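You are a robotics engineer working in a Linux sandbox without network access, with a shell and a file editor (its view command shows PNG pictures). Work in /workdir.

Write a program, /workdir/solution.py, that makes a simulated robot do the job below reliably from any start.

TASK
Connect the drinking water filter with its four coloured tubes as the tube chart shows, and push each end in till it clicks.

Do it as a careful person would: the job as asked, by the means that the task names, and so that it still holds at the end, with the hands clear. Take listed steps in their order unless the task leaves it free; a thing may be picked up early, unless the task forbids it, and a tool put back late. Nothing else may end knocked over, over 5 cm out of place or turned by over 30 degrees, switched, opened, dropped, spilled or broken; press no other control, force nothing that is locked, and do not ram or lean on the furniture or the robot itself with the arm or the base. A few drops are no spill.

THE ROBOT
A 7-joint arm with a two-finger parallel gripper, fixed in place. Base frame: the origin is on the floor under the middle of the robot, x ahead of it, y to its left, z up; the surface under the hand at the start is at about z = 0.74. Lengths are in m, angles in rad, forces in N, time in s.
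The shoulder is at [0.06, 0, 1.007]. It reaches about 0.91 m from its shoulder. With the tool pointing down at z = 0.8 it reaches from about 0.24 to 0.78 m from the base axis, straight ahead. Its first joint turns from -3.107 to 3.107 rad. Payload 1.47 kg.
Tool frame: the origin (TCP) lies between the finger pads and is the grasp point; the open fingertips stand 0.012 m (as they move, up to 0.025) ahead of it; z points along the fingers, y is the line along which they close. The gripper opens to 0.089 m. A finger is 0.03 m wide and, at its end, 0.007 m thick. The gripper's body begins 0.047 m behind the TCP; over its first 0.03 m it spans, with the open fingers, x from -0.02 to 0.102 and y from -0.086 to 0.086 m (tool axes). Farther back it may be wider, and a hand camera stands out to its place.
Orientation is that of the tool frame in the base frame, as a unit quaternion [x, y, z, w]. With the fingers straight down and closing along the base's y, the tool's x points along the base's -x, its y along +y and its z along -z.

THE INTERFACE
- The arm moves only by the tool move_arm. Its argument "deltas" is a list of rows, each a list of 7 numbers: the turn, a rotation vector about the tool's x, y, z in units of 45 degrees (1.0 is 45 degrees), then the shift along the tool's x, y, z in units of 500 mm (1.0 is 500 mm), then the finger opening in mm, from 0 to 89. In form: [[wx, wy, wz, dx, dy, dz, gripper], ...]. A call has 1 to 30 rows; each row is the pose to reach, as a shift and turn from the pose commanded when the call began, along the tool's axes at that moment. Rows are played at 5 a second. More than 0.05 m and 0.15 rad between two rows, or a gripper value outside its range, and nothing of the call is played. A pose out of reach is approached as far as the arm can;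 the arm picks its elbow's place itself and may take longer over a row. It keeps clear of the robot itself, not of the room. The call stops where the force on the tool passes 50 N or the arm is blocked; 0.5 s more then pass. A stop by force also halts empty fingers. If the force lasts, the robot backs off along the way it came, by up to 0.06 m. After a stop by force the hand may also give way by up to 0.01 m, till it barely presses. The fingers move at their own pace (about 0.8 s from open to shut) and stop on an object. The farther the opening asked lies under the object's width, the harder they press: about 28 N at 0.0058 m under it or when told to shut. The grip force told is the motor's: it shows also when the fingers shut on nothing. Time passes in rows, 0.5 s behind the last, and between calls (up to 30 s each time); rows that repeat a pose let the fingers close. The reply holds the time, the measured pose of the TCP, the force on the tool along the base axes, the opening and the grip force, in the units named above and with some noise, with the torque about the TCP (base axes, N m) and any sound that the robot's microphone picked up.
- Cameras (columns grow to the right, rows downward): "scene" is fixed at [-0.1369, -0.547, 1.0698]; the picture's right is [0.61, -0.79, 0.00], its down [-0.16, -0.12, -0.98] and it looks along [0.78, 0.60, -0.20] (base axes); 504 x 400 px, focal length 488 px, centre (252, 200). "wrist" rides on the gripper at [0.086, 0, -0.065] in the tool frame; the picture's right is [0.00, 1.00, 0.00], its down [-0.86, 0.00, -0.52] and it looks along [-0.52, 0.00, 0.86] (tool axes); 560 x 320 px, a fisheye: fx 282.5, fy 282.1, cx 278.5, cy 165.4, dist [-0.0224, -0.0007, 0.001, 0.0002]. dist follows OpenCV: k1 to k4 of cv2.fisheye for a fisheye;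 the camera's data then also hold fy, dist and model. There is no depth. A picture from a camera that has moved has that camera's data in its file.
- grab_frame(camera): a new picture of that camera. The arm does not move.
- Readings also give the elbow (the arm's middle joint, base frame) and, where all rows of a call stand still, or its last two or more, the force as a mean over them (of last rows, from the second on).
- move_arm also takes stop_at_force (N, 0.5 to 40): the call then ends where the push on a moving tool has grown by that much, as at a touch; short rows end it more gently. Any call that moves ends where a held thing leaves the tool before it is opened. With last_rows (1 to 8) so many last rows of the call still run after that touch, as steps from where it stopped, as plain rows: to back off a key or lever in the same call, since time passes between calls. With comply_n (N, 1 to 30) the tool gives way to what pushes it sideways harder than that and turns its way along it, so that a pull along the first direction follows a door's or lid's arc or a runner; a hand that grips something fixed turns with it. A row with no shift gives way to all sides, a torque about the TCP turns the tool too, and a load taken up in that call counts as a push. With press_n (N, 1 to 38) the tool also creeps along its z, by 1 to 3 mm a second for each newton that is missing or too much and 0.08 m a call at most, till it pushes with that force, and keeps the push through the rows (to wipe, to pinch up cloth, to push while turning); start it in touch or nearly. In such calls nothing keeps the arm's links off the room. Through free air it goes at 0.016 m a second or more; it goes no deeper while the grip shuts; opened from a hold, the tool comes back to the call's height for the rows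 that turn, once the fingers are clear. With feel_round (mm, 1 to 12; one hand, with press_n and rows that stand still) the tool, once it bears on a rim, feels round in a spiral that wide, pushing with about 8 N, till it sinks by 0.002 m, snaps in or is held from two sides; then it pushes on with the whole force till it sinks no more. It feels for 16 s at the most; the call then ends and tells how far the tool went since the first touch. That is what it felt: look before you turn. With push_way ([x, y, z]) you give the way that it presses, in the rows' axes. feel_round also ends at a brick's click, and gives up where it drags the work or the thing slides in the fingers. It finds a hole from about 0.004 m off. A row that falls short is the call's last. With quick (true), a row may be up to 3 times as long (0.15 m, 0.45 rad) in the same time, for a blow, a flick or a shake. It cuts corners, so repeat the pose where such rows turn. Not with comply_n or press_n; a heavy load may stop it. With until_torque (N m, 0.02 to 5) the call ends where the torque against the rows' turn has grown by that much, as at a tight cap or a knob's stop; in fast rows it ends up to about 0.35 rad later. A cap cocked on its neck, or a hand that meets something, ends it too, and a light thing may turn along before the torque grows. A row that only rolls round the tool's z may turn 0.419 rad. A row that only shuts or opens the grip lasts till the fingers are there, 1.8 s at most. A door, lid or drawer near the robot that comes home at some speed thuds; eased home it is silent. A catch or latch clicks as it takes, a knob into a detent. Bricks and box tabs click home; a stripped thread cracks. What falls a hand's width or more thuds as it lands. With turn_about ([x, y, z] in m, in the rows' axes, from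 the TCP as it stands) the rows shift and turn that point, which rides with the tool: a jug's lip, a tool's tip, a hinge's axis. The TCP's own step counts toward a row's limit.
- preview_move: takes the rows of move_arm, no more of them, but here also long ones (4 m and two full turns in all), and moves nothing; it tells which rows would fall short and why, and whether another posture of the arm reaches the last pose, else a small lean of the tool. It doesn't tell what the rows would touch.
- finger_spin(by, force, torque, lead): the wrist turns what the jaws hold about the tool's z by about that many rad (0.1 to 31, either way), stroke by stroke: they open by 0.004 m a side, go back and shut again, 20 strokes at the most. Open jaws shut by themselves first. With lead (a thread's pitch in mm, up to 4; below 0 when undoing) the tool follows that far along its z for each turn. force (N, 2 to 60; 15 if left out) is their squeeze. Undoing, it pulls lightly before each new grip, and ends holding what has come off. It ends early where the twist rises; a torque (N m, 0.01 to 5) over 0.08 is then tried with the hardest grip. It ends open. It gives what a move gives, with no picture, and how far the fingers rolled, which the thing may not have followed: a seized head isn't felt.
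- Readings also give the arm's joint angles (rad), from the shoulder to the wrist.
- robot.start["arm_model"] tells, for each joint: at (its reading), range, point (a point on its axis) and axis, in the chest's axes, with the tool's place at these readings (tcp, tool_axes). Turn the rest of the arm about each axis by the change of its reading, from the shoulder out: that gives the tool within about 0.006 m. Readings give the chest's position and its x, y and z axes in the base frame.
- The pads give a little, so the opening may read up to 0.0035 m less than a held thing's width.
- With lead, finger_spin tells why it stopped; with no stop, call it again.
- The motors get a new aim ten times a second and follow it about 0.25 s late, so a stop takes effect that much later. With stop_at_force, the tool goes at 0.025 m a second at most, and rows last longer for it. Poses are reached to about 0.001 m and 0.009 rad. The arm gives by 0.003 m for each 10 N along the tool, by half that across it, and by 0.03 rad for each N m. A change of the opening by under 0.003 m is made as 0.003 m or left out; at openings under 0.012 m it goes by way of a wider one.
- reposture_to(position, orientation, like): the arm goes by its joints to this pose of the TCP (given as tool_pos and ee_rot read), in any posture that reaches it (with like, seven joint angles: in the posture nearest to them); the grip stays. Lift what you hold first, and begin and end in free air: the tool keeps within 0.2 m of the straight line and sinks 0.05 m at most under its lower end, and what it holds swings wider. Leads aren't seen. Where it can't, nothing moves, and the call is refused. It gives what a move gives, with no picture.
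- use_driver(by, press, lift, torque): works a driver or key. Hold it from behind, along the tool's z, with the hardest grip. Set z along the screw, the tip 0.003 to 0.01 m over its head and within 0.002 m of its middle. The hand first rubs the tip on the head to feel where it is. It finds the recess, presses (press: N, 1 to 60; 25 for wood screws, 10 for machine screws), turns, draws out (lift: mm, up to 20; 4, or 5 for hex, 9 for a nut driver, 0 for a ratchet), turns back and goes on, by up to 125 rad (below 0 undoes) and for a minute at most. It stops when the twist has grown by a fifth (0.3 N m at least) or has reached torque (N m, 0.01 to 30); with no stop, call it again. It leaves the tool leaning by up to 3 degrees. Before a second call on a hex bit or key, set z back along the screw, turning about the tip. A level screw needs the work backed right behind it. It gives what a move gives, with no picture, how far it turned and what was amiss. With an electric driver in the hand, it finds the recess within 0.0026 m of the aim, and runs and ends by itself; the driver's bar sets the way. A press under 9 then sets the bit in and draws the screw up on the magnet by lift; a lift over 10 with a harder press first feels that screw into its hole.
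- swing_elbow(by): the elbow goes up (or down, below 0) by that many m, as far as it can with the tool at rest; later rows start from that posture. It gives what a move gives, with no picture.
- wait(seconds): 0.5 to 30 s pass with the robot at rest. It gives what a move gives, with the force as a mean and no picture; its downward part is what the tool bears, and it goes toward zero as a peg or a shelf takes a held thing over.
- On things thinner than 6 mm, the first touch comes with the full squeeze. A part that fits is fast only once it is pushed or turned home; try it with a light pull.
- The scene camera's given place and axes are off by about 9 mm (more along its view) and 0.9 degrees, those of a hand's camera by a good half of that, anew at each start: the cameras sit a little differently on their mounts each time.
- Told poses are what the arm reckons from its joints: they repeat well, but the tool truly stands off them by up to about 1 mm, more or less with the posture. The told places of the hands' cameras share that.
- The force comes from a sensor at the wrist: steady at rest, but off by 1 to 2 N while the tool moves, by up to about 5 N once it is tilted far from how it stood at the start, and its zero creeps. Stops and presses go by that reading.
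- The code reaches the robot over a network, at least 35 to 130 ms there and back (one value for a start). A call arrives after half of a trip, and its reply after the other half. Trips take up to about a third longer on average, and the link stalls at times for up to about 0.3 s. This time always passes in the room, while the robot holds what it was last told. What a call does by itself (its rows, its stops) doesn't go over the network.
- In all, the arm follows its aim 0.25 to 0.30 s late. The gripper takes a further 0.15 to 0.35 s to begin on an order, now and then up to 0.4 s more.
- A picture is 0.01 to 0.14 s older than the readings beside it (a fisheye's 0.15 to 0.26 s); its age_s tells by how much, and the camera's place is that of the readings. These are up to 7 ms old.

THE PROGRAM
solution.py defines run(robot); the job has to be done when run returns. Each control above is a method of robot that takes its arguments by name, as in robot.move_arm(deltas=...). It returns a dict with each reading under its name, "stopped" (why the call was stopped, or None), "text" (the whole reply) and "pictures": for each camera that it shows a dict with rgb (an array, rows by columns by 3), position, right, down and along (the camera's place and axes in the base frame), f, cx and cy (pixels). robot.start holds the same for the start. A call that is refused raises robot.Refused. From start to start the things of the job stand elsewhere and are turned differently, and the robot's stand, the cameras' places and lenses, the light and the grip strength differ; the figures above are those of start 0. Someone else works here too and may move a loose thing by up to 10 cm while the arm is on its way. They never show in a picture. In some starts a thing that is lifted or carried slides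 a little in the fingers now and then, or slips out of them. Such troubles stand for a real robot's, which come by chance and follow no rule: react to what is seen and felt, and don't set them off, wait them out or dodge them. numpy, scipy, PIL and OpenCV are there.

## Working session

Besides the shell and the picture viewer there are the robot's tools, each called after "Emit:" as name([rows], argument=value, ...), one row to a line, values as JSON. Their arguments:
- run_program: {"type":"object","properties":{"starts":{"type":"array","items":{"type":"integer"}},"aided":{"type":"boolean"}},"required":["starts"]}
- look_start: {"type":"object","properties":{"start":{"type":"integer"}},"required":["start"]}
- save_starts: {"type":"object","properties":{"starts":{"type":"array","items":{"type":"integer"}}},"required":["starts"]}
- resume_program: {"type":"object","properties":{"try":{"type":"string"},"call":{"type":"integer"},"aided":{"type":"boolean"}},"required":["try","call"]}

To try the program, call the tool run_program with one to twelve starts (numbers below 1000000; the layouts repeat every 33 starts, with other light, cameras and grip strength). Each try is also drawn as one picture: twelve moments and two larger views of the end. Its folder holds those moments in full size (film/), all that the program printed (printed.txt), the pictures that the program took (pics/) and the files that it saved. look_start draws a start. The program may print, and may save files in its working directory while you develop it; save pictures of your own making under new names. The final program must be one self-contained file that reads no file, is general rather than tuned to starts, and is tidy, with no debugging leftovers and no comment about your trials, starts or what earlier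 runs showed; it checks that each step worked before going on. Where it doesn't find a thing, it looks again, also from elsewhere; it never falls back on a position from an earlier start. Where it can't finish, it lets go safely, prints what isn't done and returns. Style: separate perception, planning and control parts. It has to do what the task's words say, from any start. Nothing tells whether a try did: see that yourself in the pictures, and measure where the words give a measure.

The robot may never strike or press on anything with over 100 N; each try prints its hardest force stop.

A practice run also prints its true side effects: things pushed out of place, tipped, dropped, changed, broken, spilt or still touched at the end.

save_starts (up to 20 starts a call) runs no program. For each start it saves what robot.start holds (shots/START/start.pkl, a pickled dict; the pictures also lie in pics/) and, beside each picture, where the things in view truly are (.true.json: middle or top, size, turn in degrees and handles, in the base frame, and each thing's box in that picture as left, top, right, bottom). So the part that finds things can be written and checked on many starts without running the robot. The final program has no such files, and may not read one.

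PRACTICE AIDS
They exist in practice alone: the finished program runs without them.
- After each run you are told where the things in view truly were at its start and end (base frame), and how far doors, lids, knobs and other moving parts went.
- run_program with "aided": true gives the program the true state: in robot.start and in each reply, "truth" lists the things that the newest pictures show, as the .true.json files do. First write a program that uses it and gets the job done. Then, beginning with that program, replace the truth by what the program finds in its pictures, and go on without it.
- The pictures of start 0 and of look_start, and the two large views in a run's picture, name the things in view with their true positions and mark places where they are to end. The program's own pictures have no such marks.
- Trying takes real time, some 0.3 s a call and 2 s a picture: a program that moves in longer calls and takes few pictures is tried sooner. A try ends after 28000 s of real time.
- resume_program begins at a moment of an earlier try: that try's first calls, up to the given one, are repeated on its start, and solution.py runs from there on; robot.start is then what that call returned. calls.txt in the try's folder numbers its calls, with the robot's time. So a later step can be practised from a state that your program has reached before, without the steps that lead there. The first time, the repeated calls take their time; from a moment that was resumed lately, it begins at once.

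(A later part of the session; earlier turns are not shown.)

```bash
cd /workdir && cat src/l_job.py
```

```text
class Eyes:
    """Takes pictures with the hand camera."""

    def __init__(self, arm):
        self.arm, self.mount, self.cast = arm, np.zeros(6), np.ones(3)

    def look(self, plugs=()):
        """A view with the fingers and the sleeves of some plugs blanked out."""
        reply = self.arm.robot.grab_frame(camera="wrist")
        dbg_pic(self.arm, reply, self.mount, self.cast)  #DBG
        view = View(reply["pictures"]["wrist"], self.mount, self.cast)
        fingers = hand_balls(self.arm.width)[:FINGERS]
        view.hide(self.arm.pose.at(fingers[:, :3]), fingers[:, 3])
        view.hide(np.reshape([plug.middle for plug in plugs], (-1, 3)), [SLEEVE_RADIUS] * len(plugs))
        return view

    def look_from(self, pose, room=None, plugs=()):
        if room:
            self.arm.travel(pose, room)
        else:
            self.arm.play(through(self.arm.aim, pose) + [pose] * 2)
        return self.look(plugs)

    def overviews(self, room=None):
        """Views from high over the places where the filter may stand."""
        for x, y in ((0.6, 0.03), (0.55, 0.2), (0.55, -0.15), (0.45, 0.0)):
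            azimuth = np.copysign(2.45, self.arm.aim.angles[0])
            yield self.look_from(viewpoint([x, y, TABLE_Z + PORT_HEIGHT], 0.34, azimuth, 0.26).in_reach(), room)

    def survey(self):
        """Calibrate the camera on the filter; gives the filter's pose and the views taken."""
        for overview in self.overviews():
            rough = search_filter(overview)
            if rough is None:
                continue
            way, views = np.sign(self.arm.aim.angles[0]), [overview]
            for y, distance, azimuth, tilt in SURVEY:
                target = rough.to_base([0.0, way * y, PORT_HEIGHT])
                views.append(self.look_from(viewpoint(target, distance, way * np.radians(azimuth), np.radians(tilt)).in_reach()))
            fitted = calibrate(views, rough)
            if fitted:
                self.mount, filter_ = fitted
                self.cast = white_balance(views[3], filter_)
                for view in views:
                    view.cast = self.cast
                return filter_, views
        raise Trouble("the filter was not found")

    def follow_filter(self, scene):
        """Find the filter again, in case it has been moved."""
        for view in self.overviews(scene.room()):
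            rough = search_filter(view, scene.filter.table_z)
            fits = [refit_filter([view], guess, (0.015, 0.006, 0.003)) for guess in (scene.filter, rough) if guess]
            fitted, rings = max(fits, key=lambda fit: fit[1])
            print(" follow", [(f.pose.round(3), n) for f, n in fits])  #DBG
            if rings >= 2:
                return scene.move_filter(fitted)
            if rough:
                return scene.move_filter(rough) if np.linalg.norm(rough.pose[:2] - scene.filter.pose[:2]) > 0.015 else None


class Hand:
    """Grips, carries and pushes in tube ends."""

    def __init__(self, arm):
        self.arm, self.hold, self.width, self.trail, self.unloaded = arm, None, 0.0, [], arm.wrench

    def end(self):
        return self.hold.end(self.arm.pose)

    def close_on(self, end, pose, approach, widths):
        over = pose.shifted(approach * 0.025)
        if not self.arm.feel(self.arm.aim.towards(over) + over.towards(pose, 0.01) + [pose], 5):
            raise Trouble("something is in the fingers' way")
        hold = Hold.taken(self.arm.pose, end)
        self.arm.grip(0.0)
        if not widths[0] < self.arm.width < widths[1]:
            raise Trouble("the fingers have not caught it")
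        self.hold, self.width, self.trail = hold, self.arm.width, [pose]
        self.carry([pose.shifted(UP * 0.005)] * 2)

    def open(self):
        if self.arm.opening < OPENING:
            self.arm.grip(OPENING)
        self.hold = None

    def check(self):
        if self.arm.width < self.width - 0.004 or "left the tool" in self.arm.reply["text"]:
            self.hold = None
            raise Trouble("it slipped out of the fingers")

    def carry(self, poses, careful=False):
        done = self.arm.feel(poses, 5) if careful else self.arm.play(poses)
        self.trail += poses if done else poses[:self.arm.reached(poses)]
        self.check()
        if not done:
            raise Trouble("it is caught on the way")

    def draw_back(self):
        """Take the open fingers off whatever is between them."""
        self.open()
        self.trail = []
        away = self.arm.aim.backed(0.09)
        self.arm.feel(through(self.arm.aim, away.in_reach()) + [away.in_reach()])

    def put_back(self):
        """Return what is held to where it was taken, and draw back."""
        if self.hold:
            way = [self.arm.aim] + self.trail[::-1]
            low = next(i for i, pose in enumerate(way) if pose.distance(way[-1]) < 0.15)
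            if self.arm.play(way[1:low]):
                self.arm.feel(way[low:], 5)
        self.draw_back()

    def height_over(self, top):
        print("   h", ((self.end().shoulder - top) * 1000).round(1))  #DBG
        return self.end().shoulder[2] - top[2]

    def touch(self, spot, azimuth, start, force):
        """Lower the stem on a spot of a port's top, from a height: how far it sinks past the top, infinite if nothing stops it."""
        above = self.hold.upright(spot + UP * (STEM_LENGTH + start), azimuth)
        clear = self.arm.aim.shifted(UP * max(above.position[2] - self.arm.aim.position[2], 0.0))
        self.carry([clear] + clear.towards(above, 0.01) + [above])
        touched = not self.arm.go(above.shifted(-UP * (start + 0.011)), step=0.001, stop_at_force=force)
        self.check()
        depth = STEM_LENGTH - self.height_over(spot)
        return depth if touched and depth < 0.009 else np.inf

    def find_hole(self, top, azimuth):
        """Set the stem into a port's hole: feel how high the rim is, then try the likeliest places."""
        axes, search = np.array([heading(azimuth), heading(azimuth + np.pi / 2)]), HoleSearch()
        self.carry(self.arm.aim.towards(self.hold.upright(top + UP * (STEM_LENGTH + 0.008), azimuth), 0.01))
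        self.unloaded = self.arm.settled_wrench()
        for offset in RIM_SPOTS:
            depth = self.touch(top + offset @ axes, azimuth, 0.008, 4)
            if np.isfinite(depth):
                break
            search.missed(offset, depth)
        else:
            raise Trouble("the port is not felt")
        self.hold = Hold(self.hold.shoulder - depth * self.hold.axis, self.hold.lean)
        search.missed(offset, 0.0)
        for _ in range(TOUCHES):
            offset = search.best()
            depth = self.touch(top + offset @ axes, azimuth, 0.003, 6)
            print("  touch", offset * 1000, round(depth * 1000, 1))  #DBG
            if 0.0027 < depth < np.inf:
                return
            search.missed(offset, depth)
        raise Trouble("the port's hole was not found")

    def load(self, point):
        """The force on the hand, and its moment about a point."""
        force, torque = self.arm.wrench - self.unloaded
        return force, torque + np.cross(self.arm.pose.position - point, force)

    def push(self, top, lowest, limit):
        """Push down ever harder, twisting to and fro against the friction, till the click, a height or a force."""
        stem = top - UP * 0.005
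        for twist in (0.07, *[-0.14, 0.14] * 9):
            force, moment = self.load(stem)
            print("   push %.1f" % (self.height_over(top) * 1000), force.round(1), moment.round(2), np.degrees(self.arm.pose.angles).round(1))  #DBG
            if self.arm.clicks or self.height_over(top) < lowest or force[2] > limit:
                break
            aim = straight_push(self.arm.aim, stem, force, moment, 0.0 if np.hypot(*force[:2]) > 3.5 else 3.0)
            if not self.arm.go(aim.turned(UP * twist, stem), step=0.0025, rest=1):
                break
        self.arm.go(self.arm.pose)
        self.open()

    def seat(self, top, azimuth, lean):
        """Push an end that stands in a port: with a fresh grip, then with the fingertips on the back of its sleeve."""
        self.hold = Hold.planned(lean, 0.011)
        self.arm.go(self.hold.upright(top + UP * 0.008, azimuth), step=0.01)
        self.unloaded = self.arm.settled_wrench()
        self.arm.grip(0.0)
        if not SLEEVE_WIDTHS[0] < self.arm.width < SLEEVE_WIDTHS[1]:
            return self.open()
        self.push(top, 0.001, 34)
        if not self.arm.clicks:
            self.hold = Hold.pressing(lean)
            above = self.hold.upright(top + UP * (SLEEVE_LENGTH + STEM_LENGTH + 0.003), azimuth)
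            self.arm.go(above, step=0.01)
            self.unloaded = self.arm.settled_wrench()
            self.arm.grip(0.01)
            if not self.arm.go(above.shifted(-UP * 0.022), step=0.002, stop_at_force=3):
                self.push(top, SLEEVE_LENGTH - 0.001, 29)
            self.open()

    def insert(self, top, azimuth):
        lean, self.arm.clicks = self.hold.lean, 0
        self.find_hole(top, azimuth)
        self.push(top, 0.001, 34)
        if not self.arm.clicks:
            self.seat(top, azimuth, lean)


class Job:
    """Connects the tubes one after the other."""

    def __init__(self, robot):
        self.arm = Arm(robot)
        self.eyes, self.hand = Eyes(self.arm), Hand(self.arm)
        self.scene, self.failed = None, []

    def run(self):
        self.arm.opening = OPENING
        filter_, views = self.eyes.survey()
        self.scene = Scene(filter_)
        self.scene.note(views)
        for tube in TUBES:
            self.scene.places[tube] = likely_places(views, tube.colour, self.scene.room(), self.scene.free)[:2]
        self.connect_all()

    def connect_all(self):
        for _ in range(ROUNDS):
            for tube in TUBES:
                self.connect(tube)
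            self.inspect()
            if not self.undone():
                break

    def undone(self):
        home = self.scene.plugged - self.scene.proud if self.scene else ()
        return [f"{tube.colour} tube in {port}" for tube in TUBES for port in tube.ports if port not in home]

    def park(self):
        self.hand.open()
        if self.scene:
            with contextlib.suppress(Trouble):
                self.arm.rise(self.scene.room())

    def connect(self, tube):
        """Do whatever a tube still needs; after trouble, look again and go on from what is found."""
        for _ in range(ATTEMPTS):
            try:
                dbg_state(self)  #DBG
                for port in self.scene.proud.intersection(tube.ports):
                    self.press_again(tube, port)
                if not self.scene.plugs(tube):
                    self.plug_first(tube)
                    dbg_state(self)  #DBG
                if len(self.scene.plugs(tube)) == 1:
                    self.plug_second(tube)
                return
            except Trouble as trouble:
                print(f"The {tube.colour} tube: {trouble}.")
                if self.hand.trail and not self.hand.hold:
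                    self.scene.places[tube] = [[*self.arm.pose.position[:2], TABLE_Z + 0.02]] + self.scene.places[tube][:1]
                self.hand.put_back()
                self.eyes.follow_filter(self.scene)

    def places_to_look(self, tube):
        """Where a tube's loose ends may be: first the known places, then what a scan of the table shows."""
        known = list(np.array(self.scene.places[tube]))
        yield from known
        last = known[0][:2] if known else self.arm.aim.position[:2]
        for x, y in sorted(SCAN, key=lambda place: np.linalg.norm(place - last)):
            pose = viewpoint([x, y, TABLE_Z], 0.36, azimuth_of((x, y)), 0.1).in_reach()
            room = self.scene.room()
            yield from likely_places([self.eyes.look_from(pose, room)], tube.colour, room, self.scene.free)[:2]

    def locate(self, tube, places, views=()):
        """A tube's loose ends, from as many views of some places as it takes."""
        plugs, views = self.scene.plugs(tube), list(views)
        for place in places:
            for _ in range(2):
                room = self.scene.room()
                poses = plan_views(place, self.arm.aim, room, 0.85 if plugs else 0.35, [unit(view.place - place) for view in views])
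                views = views[-4:] + [self.eyes.look_from(pose, room, plugs) for pose in poses]
                ends = find_ends(views, tube.colour, self.scene.free)[:2 - len(plugs)] if poses else []
                for end in ends: dbg_end(end, tube.colour, "found%d" % len(end.views))  #DBG
                if poses:
                    self.scene.note(views[-2:])
                if not ends or ends[0].match > 0.75 and min(np.linalg.norm(view.place - ends[0].middle) for view in ends[0].views) < 0.3:
                    break
                place = ends[0].middle
            if ends:
                levels = [room.floor(end.middle) + LYING_HEIGHT for end in ends]
                return [fit_end(end.views, end, tube.colour, level) if lies_flat(end, level) else end for end, level in zip(ends, levels)]
        return []

    def trace(self, tube):
        """See how a half-connected tube runs, and where its free end is."""
        (plug,), room, (end, course) = self.scene.plugs(tube), self.scene.room(), self.scene.hanging[tube]
        target = (plug.shoulder + course.mean(0)) / 2
        views = [self.eyes.look_from(pose, room, [plug]) for pose in loop_views(target, self.arm.aim, room)]
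        course = trace_tube(views, tube.colour, plug.shoulder, self.scene.free)
        print(" traced", len(views), len(course))  #DBG
        if len(course) < 30:
            raise Trouble("it is not where it was plugged in")
        places = [end.middle for end in find_ends(views, tube.colour, self.scene.free)[:1]] + [course[course[:, 2].argmin()], end.middle]
        self.scene.hanging[tube] = Hanging(End(places[0] - UP * SLEEVE_LENGTH / 2, -UP), course)
        ends = self.locate(tube, places, views)
        if not ends:
            raise Trouble("its free end was not found")
        course = thinned(course, ends[0].views, tube.colour)
        print(" retraced", len(course))  #DBG
        self.scene.hanging[tube] = Hanging(ends[0], course[np.linalg.norm(course - ends[0].middle, axis=1) > 0.02])
        return self.scene.hanging[tube]

    def take(self, tube, grasp, room):
        """Grip an end, after a last look at it from close by."""
        self.failed.append(grasp.pose)
        above = grasp.pose.shifted(grasp.approach * APPROACH)
        entry = side_entry(above, room)
        if entry: print(" entry", (entry.position - above.position).round(3))  #DBG
        if not (self.arm.travel(entry or above, room) and (not entry or self.arm.feel(entry.towards(above, 0.01) + [above] * 3))):
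            raise Trouble("the hand does not get to it")
        view = self.eyes.look(self.scene.plugs(tube))
        end, level = grasp.end, room.floor(grasp.end.middle) + LYING_HEIGHT
        end = fit_end([view], end, tube.colour, level) if lies_flat(end, level) else fit_end(end.views + [view], end, tube.colour)
        dbg_end(end, tube.colour, "take")  #DBG
        if overlap(end, patch_of(view, end, tube.colour)) < 0.5 or np.linalg.norm(end.middle - grasp.end.middle) > 0.008:
            raise Trouble("the end is not where it was")
        self.hand.close_on(end, grasp.hold.on(end, grasp.side, grasp.pose.angles[0]), grasp.approach, SLEEVE_WIDTHS)

    def take_piece(self, grasp, room):
        """Grip a tube somewhere between its ends."""
        self.failed.append(grasp.pose)
        if not self.arm.travel(grasp.pose.shifted(grasp.approach * APPROACH), room):
            raise Trouble("it is out of reach")
        self.hand.close_on(grasp.end, grasp.pose.shifted(-UP * 0.0015), grasp.approach, TUBE_WIDTHS)

    def dbg_held(self, tube, view=None):  #DBG
        view = view or self.eyes.look()  #DBG
        dbg_end(self.hand.end(), tube.colour, "held")  #DBG

    def lift(self, tube, pitch, room):
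        hold, end = self.hand.hold, self.hand.end()
        course = np.concatenate([self.scene.lying[tube], [end.shoulder - end.axis * tube.length / 2]])
        drag = drag_path(self.arm.aim, course, room)
        print(" drag", len(drag))  #DBG
        start = drag[-1] if drag else self.arm.aim
        over = hold.end(start).middle - (0.0 if drag else 0.06) * end.axis
        over[2] = CARRY_Z
        path = drag + lift_path(hold, start, over, pitch)
        self.scene.lying[tube] = np.zeros((0, 3))
        self.hand.carry(path + path[-1:] * 2, careful=True)

    def move_tube(self, tube, ends, room, planner):
        """Lay a tube down in front of the filter, where it is easy to take."""
        grasp = plan_move(ends, self.scene.lying[tube], room, planner, self.failed)
        piece = None if grasp and grasp.cost < 4 else plan_piece(self.scene.lying[tube], room.adding(ends), self.failed)
        print(" move", [g and (round(g.cost, 1), round(np.degrees(g.hold.lean)), np.degrees(g.pose.angles).round(), g.pose.position.round(3)) for g in (grasp, piece)])  #DBG
        if piece and (grasp is None or piece.cost + 2 < grasp.cost):
            ways, lead = (-1, 1), azimuth_of(piece.end.middle - self.scene.lying[tube].mean(0)) - piece.pose.angles[0]
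            self.take_piece(piece, room)
        elif grasp:
            ways, lead = (trailing_side(grasp, ends, self.scene.lying[tube]),), 0.0
            self.take(tube, grasp, room)
        else:
            raise Trouble("no part of it can be taken")
        self.lift(tube, 0.0, room)
        self.lay_down(tube, room, ways, lead)

    def lay_down(self, tube, room, ways, lead):
        """Draw a hanging tube along the table and let it go; the hand moves `lead` off its own azimuth."""
        hold = self.hand.hold
        first, last = plan_lay_down(self.arm.aim, room, ways)
        angles = [wrap(azimuth_of(last - first) - lead), np.pi / 2 - hold.lean]
        print(" lay", first, last)  #DBG
        above = Pose.holding(hold.shoulder, [*first[:2], CARRY_Z], [angles[0], 0.0])
        low, down = (Pose.holding(hold.shoulder, last + UP * height, angles) for height in (0.02, 0.0015))
        self.hand.carry(carry_path(hold, self.arm.aim, above, self.scene.filter))
        self.hand.carry([pose.in_reach() for pose in above.towards(low, 0.025)])
        self.arm.go(down, step=0.005, stop_at_force=4)
        self.hand.open()
        self.hand.trail = []
        self.arm.go(self.arm.aim.shifted(UP * 0.06))
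        self.scene.places[tube] = [last - (0.02 + 0.1 * abs(np.sin(lead))) * unit(last - first)]

    def plug_first(self, tube):
        for moves in range(3):
            ends = self.locate(tube, self.places_to_look(tube))
            if ends:
                self.scene.places[tube] = [np.mean([end.middle for end in ends], axis=0)]
            room = self.scene.room(without=tube)
            planner = FirstPlanner(tube, room)
            plan = plan_first(ends, self.scene.lying[tube], room, planner, self.failed)
            if plan: print(" plan %.1f %.1f lean %.0f" % (plan[0], plan[1].cost, np.degrees(plan[1].hold.lean)), np.degrees(plan[1].pose.angles).round(), plan[2])  #DBG
            if plan and plan[0] < 9 + 10 * moves:
                break
            self.move_tube(tube, ends, room, planner)
        else:
            raise Trouble("no end lies well enough to be taken")
        _, grasp, side = plan
        self.take(tube, grasp, room)
        self.lift(tube, HOVER_PITCH, room)
        view = self.eyes.look()
        self.dbg_held(tube, view)  #DBG
        side = hanging_side(view, tube, self.hand.end(), self.arm.pose.angles[0], room) or side
        _, port, azimuth = planner.best(self.hand.hold, side)
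        print(" first", port, round(np.degrees(azimuth)), side)  #DBG
        hold = self.hand.hold
        landing = landing_pose(tube, hold, self.scene.filter.port(port), azimuth, side)
        hover = Pose.holding(hold.shoulder, hold.end(landing).shoulder + UP * 0.09, [azimuth, HOVER_PITCH]).in_reach()
        self.hand.carry(carry_path(hold, self.arm.aim, hover, self.scene.filter) + [hover] * 3)
        top = self.aim_at(port, tube)
        self.scene.hanging[tube] = expected_hanging(tube, top, hanging_azimuth(tube, azimuth, side), room)
        self.hand.carry(self.arm.aim.towards(landing_pose(tube, hold, top, azimuth, side).in_reach(), 0.012))
        self.insert(tube, port, top, azimuth)

    def rearrange(self, tube, hanging, port):
        """Bring a half-connected tube's free end to where it is easier to take."""
        room, plug = self.scene.room(without=tube), End(self.scene.filter.port(port), -UP)
        later = functools.partial(FirstPlanner(tube, room).second_cost, port)
        way = azimuth_of((hanging.course.mean(0) if tube.splay else hanging.end.middle) - plug.shoulder)
        better = min(way + np.radians(np.arange(-60, 61, 15)), key=lambda other: later(other) + abs(other - way))
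        goal = expected_hanging(tube, plug.shoulder, better, room)
        shift = goal.end.shoulder - hanging.end.shoulder
        grasps = grasps_of(hanging.end, room.adding(tubes=[hanging.course]), MOVING_HOLDS + SECOND_HOLDS, self.failed)
        print(" rearrange way %.0f later %.1f" % (np.degrees(way), later(way)), round(np.degrees(better)), shift.round(3), grasps and (round(grasps[0].cost, 1), np.degrees(grasps[0].pose.angles).round()))  #DBG
        if tube.splay and grasps and grasps[0].cost + later(better) < 18 and np.linalg.norm(shift[:2]) > 0.03:
            self.lift_over(tube, grasps[0], shift)
            self.scene.hanging[tube] = goal
        elif azimuths := plan_swivel(hanging, plug, way, later, room):
            print(" swivel", np.degrees(azimuths))  #DBG
            self.swivel(tube, plug.shoulder, *azimuths)
        else:
            return False
        return True

    def lift_over(self, tube, grasp, shift):
        """Lift a free end over whatever holds it, and let it go just over another place."""
        self.take(tube, grasp, self.scene.room())
        start = self.arm.aim
        poses = [start.shifted(offset).in_reach() for offset in (UP * 0.075, shift * [1, 1, 0] + UP * 0.075, shift + UP * 0.003)]
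        self.hand.carry(through(start, *poses) + poses[-1:], careful=True)
        self.hand.draw_back()

    def swivel(self, tube, top, before, after):
        """Turn a plugged end in its port."""
        poses = [EASY_HOLD.upright(top + UP * 0.003, azimuth) for azimuth in np.linspace(before, after, 2 + int(abs(after - before) / 0.06))]
        if not self.arm.travel(poses[0].backed(APPROACH), self.scene.room()):
            raise Trouble("the hand does not get to its plug")
        self.hand.close_on(End(top, -UP), poses[0], -poses[0].frame[:, 2], SLEEVE_WIDTHS)
        self.arm.play(poses + poses[-1:] * 3, until_torque=0.4)
        swing, (end, course) = turn(UP * (self.arm.pose.angles[0] - before)), self.scene.hanging[tube]
        self.scene.hanging[tube] = Hanging(end.moved(lambda point: top + swing @ (point - top)), top + (course - top) @ swing.T)
        self.hand.draw_back()

    def plug_second(self, tube):
        (plug,), (first, port) = self.scene.plugs(tube), sorted(tube.ports, key=lambda port: port not in self.scene.plugged)
        top = self.scene.filter.port(port)
        for changes in range(3):
            hanging = self.trace(tube)
            swing = plan_second(hanging, plug, top, self.scene.room(without=tube), self.failed)
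            print(" cost", swing and (round(swing.cost, 1), round(swing.grasp.cost, 1)))  #DBG
            dbg_state(self)  #DBG
            if changes == 2 or swing and good_enough(tube, swing, changes) or not self.rearrange(tube, hanging, first):
                break
        if not swing:
            raise Trouble("its free end does not hang well enough to be taken")
        print(" second %s %.1f %.1f lean %.0f" % (port, swing.cost, swing.grasp.cost, np.degrees(swing.grasp.hold.lean)), np.degrees(swing.grasp.pose.angles).round(), "round %.0f to %.0f" % (np.degrees(swing.around), np.degrees(swing.azimuth)))  #DBG
        self.take(tube, swing.grasp, self.scene.room())
        path = through(self.arm.aim, *swing_path(self.hand.hold, self.arm.aim, plug, top, swing))
        self.hand.carry(path + path[-1:] * 3, careful=True)
        self.insert(tube, port, self.aim_at(port, tube), swing.azimuth)

    def aim_at(self, port, tube):
        """The top of a port, from a look close over it."""
        view = self.eyes.look()
        self.dbg_held(tube, view)  #DBG
        fitted, rings = refit_filter([view], self.scene.filter, (0.008, 0.003))
        pixel = find_ring(view, fitted.port(port), 0.003)
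        print(" aim", rings, ((fitted.pose - self.scene.filter.pose) * 1000).round(1), pixel is not None and ((view.on_level(pixel, fitted.pose[2]) - self.scene.filter.port(port)) * 1000).round(1))  #DBG
        if pixel is None and rings < 2:
            raise Trouble("its port is not where it was")
        if rings >= 3:
            self.scene.move_filter(fitted)
        return fitted.port(port) if pixel is None else view.on_level(pixel, fitted.pose[2])

    def insert(self, tube, port, top, azimuth):
        self.hand.insert(top, azimuth)
        self.confirm(tube, port, top)
        self.failed.clear()

    def press_again(self, tube, port):
        top, room, hold = self.scene.filter.port(port), self.scene.room(without=tube), EASY_HOLD
        azimuth = AZIMUTHS[np.argmin(insertion_costs(hold, top, room) + self.scene.crowding(tube, top))]
        if not self.arm.travel(hold.upright(top + UP * 0.008, azimuth).backed(0.06), self.scene.room()):
            raise Trouble(f"the hand does not get to {port}")
        self.arm.clicks = 0
        self.hand.seat(top, azimuth, hold.lean)
        self.confirm(tube, port, top)

    def confirm(self, tube, port, top):
        """Draw back from a port and make sure that the end sits in it."""
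        self.hand.draw_back()
        height = plug_height(self.eyes.look(), tube.colour, top)
        print(" PLUGGED", tube.colour, port, self.arm.clicks, height)  #DBG
        dbg_end(End(top, -UP), tube.colour, "plug")  #DBG
        self.scene.record(port, 0.0 if self.arm.clicks else height)
        if port not in self.scene.plugged - self.scene.proud:
            self.scene.places[tube] = [top - UP * 0.05]
            raise Trouble(f"it has not clicked home in {port}")

    def inspect(self):
        """Look at the plugs from both ends of the filter, and take back those that are not home."""
        for side in (1, -1) if self.arm.aim.position[1] > self.scene.filter.pose[1] else (-1, 1):
            views = [self.eyes.look_from(pose, self.scene.room()) for pose in inspection_views(self.scene.room(), side)]
            heights = {port: standing_height(views, tube.colour, self.scene.filter.port(port))
                       for tube in TUBES for port in self.scene.plugged.intersection(tube.ports) if PORTS[port][1] * side > 0}
            seen = {port: height for port, height in heights.items() if height is not None}
            print(" inspect", {port: round(height * 1000, 1) for port, height in seen.items()})  #DBG
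            usual = np.clip(np.median([*seen.values(), 0.001]), 0.0, 0.003)
            for port, height in seen.items():
                self.scene.record(port, height - usual)


def run(robot):
    job = Job(robot)
    try:
        job.run()
    except Cap: return print('Stopping: cap', job.undone())  #DBG
    except (Trouble, robot.Refused) as trouble:
        print(f"Stopping: {trouble}.")
        job.hand.put_back()
    job.park()
    print("Not done: " + ", ".join(job.undone()) if job.undone() else "All eight ends are home.")
```

```bash
cd /workdir && cat src/a_head.py src/b_view.py src/c_filter.py src/d_colour.py
```

```text
import contextlib
import functools
import itertools
from collections import namedtuple

import cv2
import numpy as np
from scipy.optimize import least_squares
from scipy.sparse.csgraph import connected_components
from scipy.spatial import cKDTree
from scipy.spatial.distance import cdist
from scipy.spatial.transform import Rotation

UP = np.array([0.0, 0.0, 1.0])
TABLE_Z = 0.74

# The tube chart. When one end is plugged in, the other comes to rest `aside` of it and up to `drop` lower,
# with the bend between them `reach` away and `rise` higher. A long tube's free end reaches the table,
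# so it is set down `splay` farther out, clear of the filter.
Tube = namedtuple("Tube", "colour ports length aside drop reach rise splay")
TUBES = (Tube("yellow", ("SEDIMENT OUT", "CARBON IN"), 0.38, 0.07, 0.15, 0.135, 0.15, 0.09),
         Tube("green", ("CARBON OUT", "POLISH IN"), 0.38, 0.07, 0.15, 0.135, 0.15, 0.09),
         Tube("red", ("SUPPLY", "SEDIMENT IN"), 0.28, 0.034, 0.021, 0.065, 0.145, 0.0),
         Tube("blue", ("POLISH OUT", "TAP"), 0.28, 0.034, 0.021, 0.065, 0.145, 0.0))

PORTS = {
    "SUPPLY": (-0.072, 0.185), "POLISH IN": (-0.072, 0.125), "CARBON IN": (0.0, 0.125),
    "SEDIMENT IN": (0.072, 0.125), "POLISH OUT": (-0.072, -0.125), "CARBON OUT": (0.0, -0.125),
    "SEDIMENT OUT": (0.072, -0.125), "TAP": (0.072, -0.185),
}
PORT_HEIGHT, BOARD_HEIGHT = 0.0763, 0.012
SLEEVE_LENGTH, SLEEVE_RADIUS, STEM_LENGTH = 0.025, 0.008, 0.016
# Front, back (along the axis, from the sleeve's front), radius, and whether it is coloured.
END_PARTS = ((STEM_LENGTH, 0.0, 0.0033, 0), (0.0, -SLEEVE_LENGTH, SLEEVE_RADIUS, 1),
             (-SLEEVE_LENGTH, -0.0285, 0.0055, 0), (-0.0285, -0.0325, 0.0043, 0), (-0.0325, -0.1, 0.0032, 1))
LYING_HEIGHT, TUBE_RADIUS, ARCH_SWAY = 0.0074, 0.0035, 0.3
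MIN_MATCH = 0.66
OPENING, APPROACH = 0.031, 0.04
PADS, FINGERS = 18, 28
CARRY_Z, STATION_Z, SWING_HEIGHT, HOVER_PITCH = 1.05, 1.09, 0.07, -0.38
# Views for calibrating the hand camera: place along the filter, distance, azimuth and tilt in degrees.
SURVEY = ((0.14, 0.2, 140, 35), (0.14, 0.17, 60, 5), (0.0, 0.21, 0, 5), (-0.14, 0.17, -60, 5), (-0.14, 0.2, -140, 35))
SCAN = ((0.52, 0.38), (0.35, 0.25), (0.55, 0.12), (0.32, 0.0), (0.55, -0.12), (0.35, -0.25), (0.52, -0.38))
STRETCH = (0.16, 0.632)
SLEEVE_WIDTHS, TUBE_WIDTHS = (0.0125, 0.0195), (0.002, 0.009)
HOME_HEIGHT = 0.0032
ROUNDS, ATTEMPTS, TOUCHES = 3, 4, 24
RIM_SPOTS = np.array([(0.0, 0.0055), (0.007, 0.005), (-0.007, 0.005)])
MAX_TWIST = np.radians(165)
SHOULDER = np.array([0.06, 0.0, 1.007])
CAMERA_AT = np.array([0.086, 0.0, -0.065])
CAMERA_PITCH = np.radians(31.2)


def unit(v):
    v = np.asarray(v, float)
    return v / (np.linalg.norm(v, axis=-1, keepdims=True) + 1e-12)


def wrap(angle):
    return (angle + np.pi) % (2 * np.pi) - np.pi


def heading(azimuth):
    return np.array([np.cos(azimuth), np.sin(azimuth), 0.0])


def azimuth_of(vector):
    return np.arctan2(vector[1], vector[0])


def turn(vector):
    return Rotation.from_rotvec(vector).as_matrix()


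def hand_frame(azimuth, pitch=0.0, roll=0.0):
    """Tool axes with the camera towards `azimuth`; a positive pitch raises the camera."""
    (ca, cp, cr), (sa, sp, sr) = np.cos([azimuth, pitch, roll]), np.sin([azimuth, pitch, roll])
    return np.array([[ca, -sa, 0], [sa, ca, 0], [0, 0, 1]]) @ [[cp, sp * sr, sp * cr], [0, -cr, sr], [sp, -cp * sr, -cp * cr]]


def hand_angles(frame):
    azimuth, pitch, roll = Rotation.from_matrix(frame).as_euler("ZYX")
    return np.array([azimuth, -pitch, wrap(roll - np.pi)])



def hand_balls(opening):
    """The hand as balls (x, y, z, radius) in the tool frame; the pads come first, then the links."""
    pads = [(x, side * (opening / 2 + 0.0035), z, 0.0035)
            for side in (-1, 1) for x in (-0.0115, 0.0, 0.0115) for z in (0.0215, 0.012, 0.002)]
    links = [(x, side * (opening / 2 + y), z, radius) for side in (-1, 1) for x, y, z, radius in (
        (-0.008, 0.007, -0.009, 0.008), (0.008, 0.007, -0.009, 0.008), (0.0, 0.011, -0.025, 0.016),
        (0.0, 0.02, -0.042, 0.016), (0.0, 0.036, -0.058, 0.017))]
    body = [(0.0, y, z, radius) for y in (-0.018, 0.018) for z, radius in ((-0.08, 0.032), (-0.115, 0.039))]
    wrist = [(0.0, 0.0, z, 0.05) for z in (-0.16, -0.205, -0.25)]
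    camera = [(0.095, 0.0, -0.08, 0.024), (0.072, 0.0, -0.1, 0.013), (0.052, 0.0, -0.117, 0.013)]
    return np.array(pads + links + body + wrist + camera)

class View:
    """One picture with its camera's pose, corrected for the error of the camera's mount."""

    def __init__(self, picture, mount=np.zeros(6), cast=np.ones(3)):
        self.rgb, self.cast = picture["rgb"], cast
        self.clear = np.ones(self.rgb.shape[:2], np.uint8)
        self.shares, self.thicknesses = {}, {}
        left, _, right = np.linalg.svd(np.column_stack([picture[k] for k in ("right", "down", "along")]))
        self.told_axes, self.told_place = left @ right, np.array(picture["position"], float)
        self.focal = np.array([picture["f"], picture.get("fy", picture["f"])])
        self.centre = np.array([picture["cx"], picture["cy"]])
        self.dist = picture.get("dist")
        self.remount(mount)

    def remount(self, mount):
        self.place = self.told_place + self.told_axes @ mount[:3]
        self.axes = self.told_axes @ turn(mount[3:])

    def _stretch(self, angle):
        a2, k = angle * angle, self.dist
        return 1 + a2 * (k[0] + a2 * (k[1] + a2 * (k[2] + a2 * k[3])))

    def project(self, points):
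        q = (np.asarray(points) - self.place) @ self.axes
        if self.dist is None:
            return q[..., :2] / np.maximum(q[..., 2:], 1e-3) * self.focal + self.centre
        radius = np.hypot(q[..., 0], q[..., 1]) + 1e-12
        angle = np.arctan2(radius, q[..., 2])
        return q[..., :2] * (angle * self._stretch(angle) / radius)[..., None] * self.focal + self.centre

    def pixels(self, points):
        return np.rint(self.project(points)).astype(int)

    def ray(self, pixels):
        m = (np.asarray(pixels, float) - self.centre) / self.focal
        if self.dist is None:
            return unit(np.concatenate([m, np.ones_like(m[..., :1])], -1)) @ self.axes.T
        radius = np.linalg.norm(m, axis=-1) + 1e-12
        angle = radius
        for _ in range(6):
            angle = radius / self._stretch(angle)
        local = np.concatenate([m * (np.sin(angle) / radius)[..., None], np.cos(angle)[..., None]], -1)
        return local @ self.axes.T

    def on_level(self, pixels, z):
        ray = self.ray(pixels)
        return self.place + ray * ((z - self.place[2]) / np.minimum(ray[..., 2], -1e-3))[..., None]

    def sample(self, points, image=None):
        """The picture's values where a 2-d array of points is seen."""
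        uv = self.project(points).astype(np.float32)
        return cv2.remap(self.rgb if image is None else image, uv[..., 0], uv[..., 1], cv2.INTER_LINEAR)

    def plan(self, xs, ys, z, image=None):
        """The picture as a map of the level z."""
        x, y = np.meshgrid(xs, ys, indexing="ij")
        return self.sample(np.stack([x, y, np.full_like(x, z)], -1), image)

    def hide(self, centres, radii):
        """Mark what balls in front of the camera cover."""
        for uv, centre, radius in zip(self.project(centres), centres, radii):
            size = 1.2 * self.focal[0] * radius / np.linalg.norm(centre - self.place)
            cv2.circle(self.clear, (int(uv[0]), int(uv[1])), int(size) + 2, 0, -1)

    def shows(self, pixels):
        inside = np.all((pixels >= 0) & (pixels < self.clear.shape[::-1]), axis=1)
        inside[inside] = self.clear[pixels[inside, 1], pixels[inside, 0]] > 0
        return inside

    def values(self, image, points):
        """An image's values where points are seen; nan where they are hidden."""
        uv = self.pixels(points)
        shown = self.shows(uv)
        uv[~shown] = 0
        return np.where(shown, image[uv[:, 1], uv[:, 0]], np.nan)

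    def share(self, colour):
        if colour not in self.shares:
            self.shares[colour] = colour_share(cv2.GaussianBlur(self.rgb.astype(np.float32), (0, 0), 0.7) / self.cast, colour)
        return self.shares[colour]

    def thickness(self, colour):
        """Each pixel's distance from the edge of a colour."""
        if colour not in self.thicknesses:
            mask = cv2.medianBlur((self.share(colour) > 0.5).astype(np.uint8), 3)
            self.thicknesses[colour] = cv2.distanceTransform(mask, cv2.DIST_L2, cv2.DIST_MASK_PRECISE)
        return self.thicknesses[colour]

class Filter:
    """Where the filter stands: middle of the port tops, and turn about the vertical."""

    def __init__(self, pose):
        self.pose = np.array(pose, float)
        self.axes = turn(UP * self.pose[3])
        self.table_z = self.pose[2] - PORT_HEIGHT

    def port(self, name):
        return self.pose[:3] + self.axes[:, :2] @ PORTS[name]

    def to_local(self, points):
        """Points in the filter's axes, with z counted from the table."""
        return (points - [self.pose[0], self.pose[1], self.table_z]) @ self.axes

    def to_base(self, points):
        return np.asarray(points) @ self.axes.T + [self.pose[0], self.pose[1], self.table_z]


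def ring_response(grey, step):
    """How well each place of a map matches a port's bullseye; its glinting middle is left out."""
    half = int(0.0098 / step)
    radius = np.hypot(*np.mgrid[-half:half + 1, -half:half + 1]) * step
    pattern = np.where((radius < 0.0038) | ((radius > 0.0058) & (radius < 0.0082)), 0.3, 1.0)
    pattern = cv2.GaussianBlur(pattern.astype(np.float32), (0, 0), 0.0005 / step)
    mask = ((radius > 0.004) & (radius < 0.0094)).astype(np.float32)
    pattern = (pattern - pattern[mask > 0].mean()) * mask
    mean = cv2.filter2D(grey, -1, mask / mask.sum())
    spread = cv2.filter2D(grey * grey, -1, mask / mask.sum()) - mean * mean
    return cv2.filter2D(grey, -1, pattern) / np.sqrt((np.maximum(spread, 0) + 9) * mask.sum() * (pattern ** 2).sum())


def find_ring(view, near, reach):
    """Pixel of the bullseye within `reach` of a point, or None."""
    if unit(view.place - near)[2] < 0.5:
        return None
    step, rim = 0.0004, 25
    grid = np.arange(-int(reach / step) - rim, int(reach / step) + rim + 1) * step
    grey = view.plan(near[0] + grid, near[1] + grid, near[2]).astype(np.float32).mean(-1)
    score = ring_response(grey, step)
    inner = score[rim:-rim, rim:-rim]
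    i, j = np.array(np.unravel_index(inner.argmax(), inner.shape)) + rim
    if score[i, j] < 0.68 or score[i, j] < score[i - 1:i + 2, j - 1:j + 2].max():
        return None
    shift = [0.5 * (a - c) / (a - 2 * b + c - 1e-9) for a, b, c in (score[i - 1:i + 2, j], score[i, j - 1:j + 2])]
    return view.project(near + [grid[i] + shift[0] * step, grid[j] + shift[1] * step, 0.0])


def cartridge_pattern(yaw, step):
    """Brightness and tealness of the three cartridges seen from above, each with a mean of zero."""
    half = int(0.15 / step)
    grid = np.moveaxis(np.mgrid[-half:half + 1, -half:half + 1], 0, -1) * step @ turn(UP * yaw)[:2, :2]
    across, along = grid[..., 0], np.abs(grid[..., 1])
    inside = (np.abs(across) < 0.095) & (along < 0.112)
    bright, teal = np.full(across.shape, 0.3), np.zeros(across.shape)
    for row, label_bright, label_teal in ((-0.072, 0.55, 1.0), (0.0, 0.35, 0.0), (0.072, 0.45, -0.4)):
        body = (np.abs(across - row) < 0.025) & (along < 0.103)
        bright[body & ((along < 0.074) | (along > 0.088))] = 0.9
        label = body & (along < 0.066) & (across - row < 0.015)
        bright[label], teal[label] = label_bright, label_teal
    layers = [(cv2.GaussianBlur(p, (0, 0), 1.0) - p[inside].mean()) * inside for p in (bright, teal)]
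    return [(p / np.linalg.norm(p)).astype(np.float32) for p in layers], (inside / inside.sum()).astype(np.float32)


def search_filter(view, table_z=TABLE_Z):
    """The filter's rough place from the pattern of its cartridges, or None."""
    step = 0.003
    xs, ys = np.arange(0.15, 1.0, step), np.arange(-0.55, 0.6, step)
    picture = view.plan(xs, ys, table_z + 0.062, cv2.GaussianBlur(view.rgb, (0, 0), 1.2)).astype(np.float32)
    layers = (picture.mean(-1) / 255, (picture[..., 1] - picture[..., 0]) / (picture[..., :2].sum(-1) + 30))
    best_score, best_pose = 0.0, None
    for yaw in np.radians(np.arange(-60, 61, 3)):
        patterns, window = cartridge_pattern(yaw, step)
        score = 1.0
        for layer, pattern in zip(layers, patterns):
            spread = cv2.filter2D(layer * layer, -1, window) - cv2.filter2D(layer, -1, window) ** 2
            scale = np.sqrt((np.maximum(spread, 0) + 0.03 ** 2) * np.count_nonzero(window))
            score = score * np.maximum(cv2.filter2D(layer, -1, pattern) / scale, 0)
        i, j = np.unravel_index(score.argmax(), score.shape)
        if score[i, j] > best_score:
            best_score, best_pose = score[i, j], [xs[i], ys[j], table_z + PORT_HEIGHT, yaw]
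    print("search", round(float(best_score), 2), np.round(best_pose, 3))  #DBG
    return Filter(best_pose) if best_score > 0.2 else None


def sight_rings(views, unit_pose, reach):
    """(view, port, pixel) for each bullseye seen near where the filter's pose puts it."""
    sightings = [(view, name, find_ring(view, unit_pose.port(name), reach)) for view in views for name in PORTS]
    return [s for s in sightings if s[2] is not None]


def calibrate(views, rough):
    """Fit the hand camera's mount and the filter's pose to the bullseyes in several views."""
    x = np.concatenate([np.zeros(6), rough.pose])
    prior = np.array([0.005] * 3 + [0.009] * 3)
    for reach in (0.02, 0.006, 0.003):
        sightings = sight_rings(views, Filter(x[6:]), reach)
        if len(sightings) < 12:
            return None

        def misfit(x):
            for view in views:
                view.remount(x[:6])
            pose = Filter(x[6:])
            pixels = [view.project(pose.port(name)) - pixel for view, name, pixel in sightings]
            return np.concatenate(pixels + [0.3 * x[:6] / prior, [0.3 * (pose.table_z - TABLE_Z) / 0.002]])

        x = least_squares(misfit, x, loss="cauchy", f_scale=1.0 if reach < 0.01 else 3.0, x_scale=0.001).x
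        errors = np.linalg.norm(misfit(x)[:-7].reshape(-1, 2), axis=1)
    print("cal", len(errors), np.round(np.sqrt(np.mean(errors**2)), 2), np.round(errors.max(), 2), np.round(x[:6] * 1000, 1), np.round(x[6:], 4))  #DBG
    return (x[:6], Filter(x[6:])) if np.sum(errors < 1.0) >= 12 else None



def refit_filter(views, guess, reaches):
    """The filter's pose from the bullseyes seen near a guess, with how many of them agree."""
    pose, agreeing = guess, 0
    for reach in reaches:
        sightings = sight_rings(views, pose, reach)
        if not sightings:
            return guess, 0
        seen = np.array([view.on_level(pixel, guess.pose[2]) for view, _, pixel in sightings])

        def misfit(x):
            trial = Filter(guess.pose + [x[0], x[1], 0.0, x[2] / 0.15])
            return np.append((seen - [trial.port(name) for _, name, _ in sightings])[:, :2], x * [0.01, 0.01, 0.1])

        x = least_squares(misfit, np.zeros(3), loss="cauchy", f_scale=reach / 4, x_scale=0.001).x
        pose = Filter(guess.pose + [x[0], x[1], 0.0, x[2] / 0.15])
        agreeing = int(np.sum(np.linalg.norm(misfit(x)[:-3].reshape(-1, 2), axis=1) < 0.002))
    return pose, agreeing
def white_balance(view, filter_):
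    """The camera's colour cast, read off the white caps of the cartridges."""
    caps = [[(row + dx, side * y, 0.062) for y in np.linspace(0.06, 0.105, 16) for dx in (-0.01, 0.0, 0.01)]
            for row in (-0.072, 0.0, 0.072) for side in (1, -1)]
    pixels = view.sample(filter_.to_base(caps)).reshape(-1, 3).astype(float) + 1
    pixels = pixels[pixels.max(1) < 252]
    white = pixels[pixels.sum(1) >= np.percentile(pixels.sum(1), 65)]
    return np.median(white / white[:, 1:2], axis=0)


def colour_share(rgb, colour):
    """From 0 to 1: how surely white-balanced pixels have a tube's colour."""
    logs = np.log(rgb + 5.0)
    red, blue = logs[..., 0] - logs[..., 1], logs[..., 2] - logs[..., 1]
    if colour == "red":
        margin = np.minimum(red - 0.55, red + blue - 0.15) / 0.4
    elif colour == "yellow":
        margin = np.minimum((-blue - 0.42 - 0.7 * np.maximum(red, 0.15)) / 0.3, (red + 0.12) / 0.15)
    elif colour == "green":
        margin = np.minimum((-red - 0.13) / 0.25, (0.3 * red - blue - 0.03) / 0.1)
    else:
        margin = np.minimum(blue - 0.22, blue - red - 0.3) / 0.25
    return np.clip(0.5 + margin, 0, 1).astype(np.float32)
```

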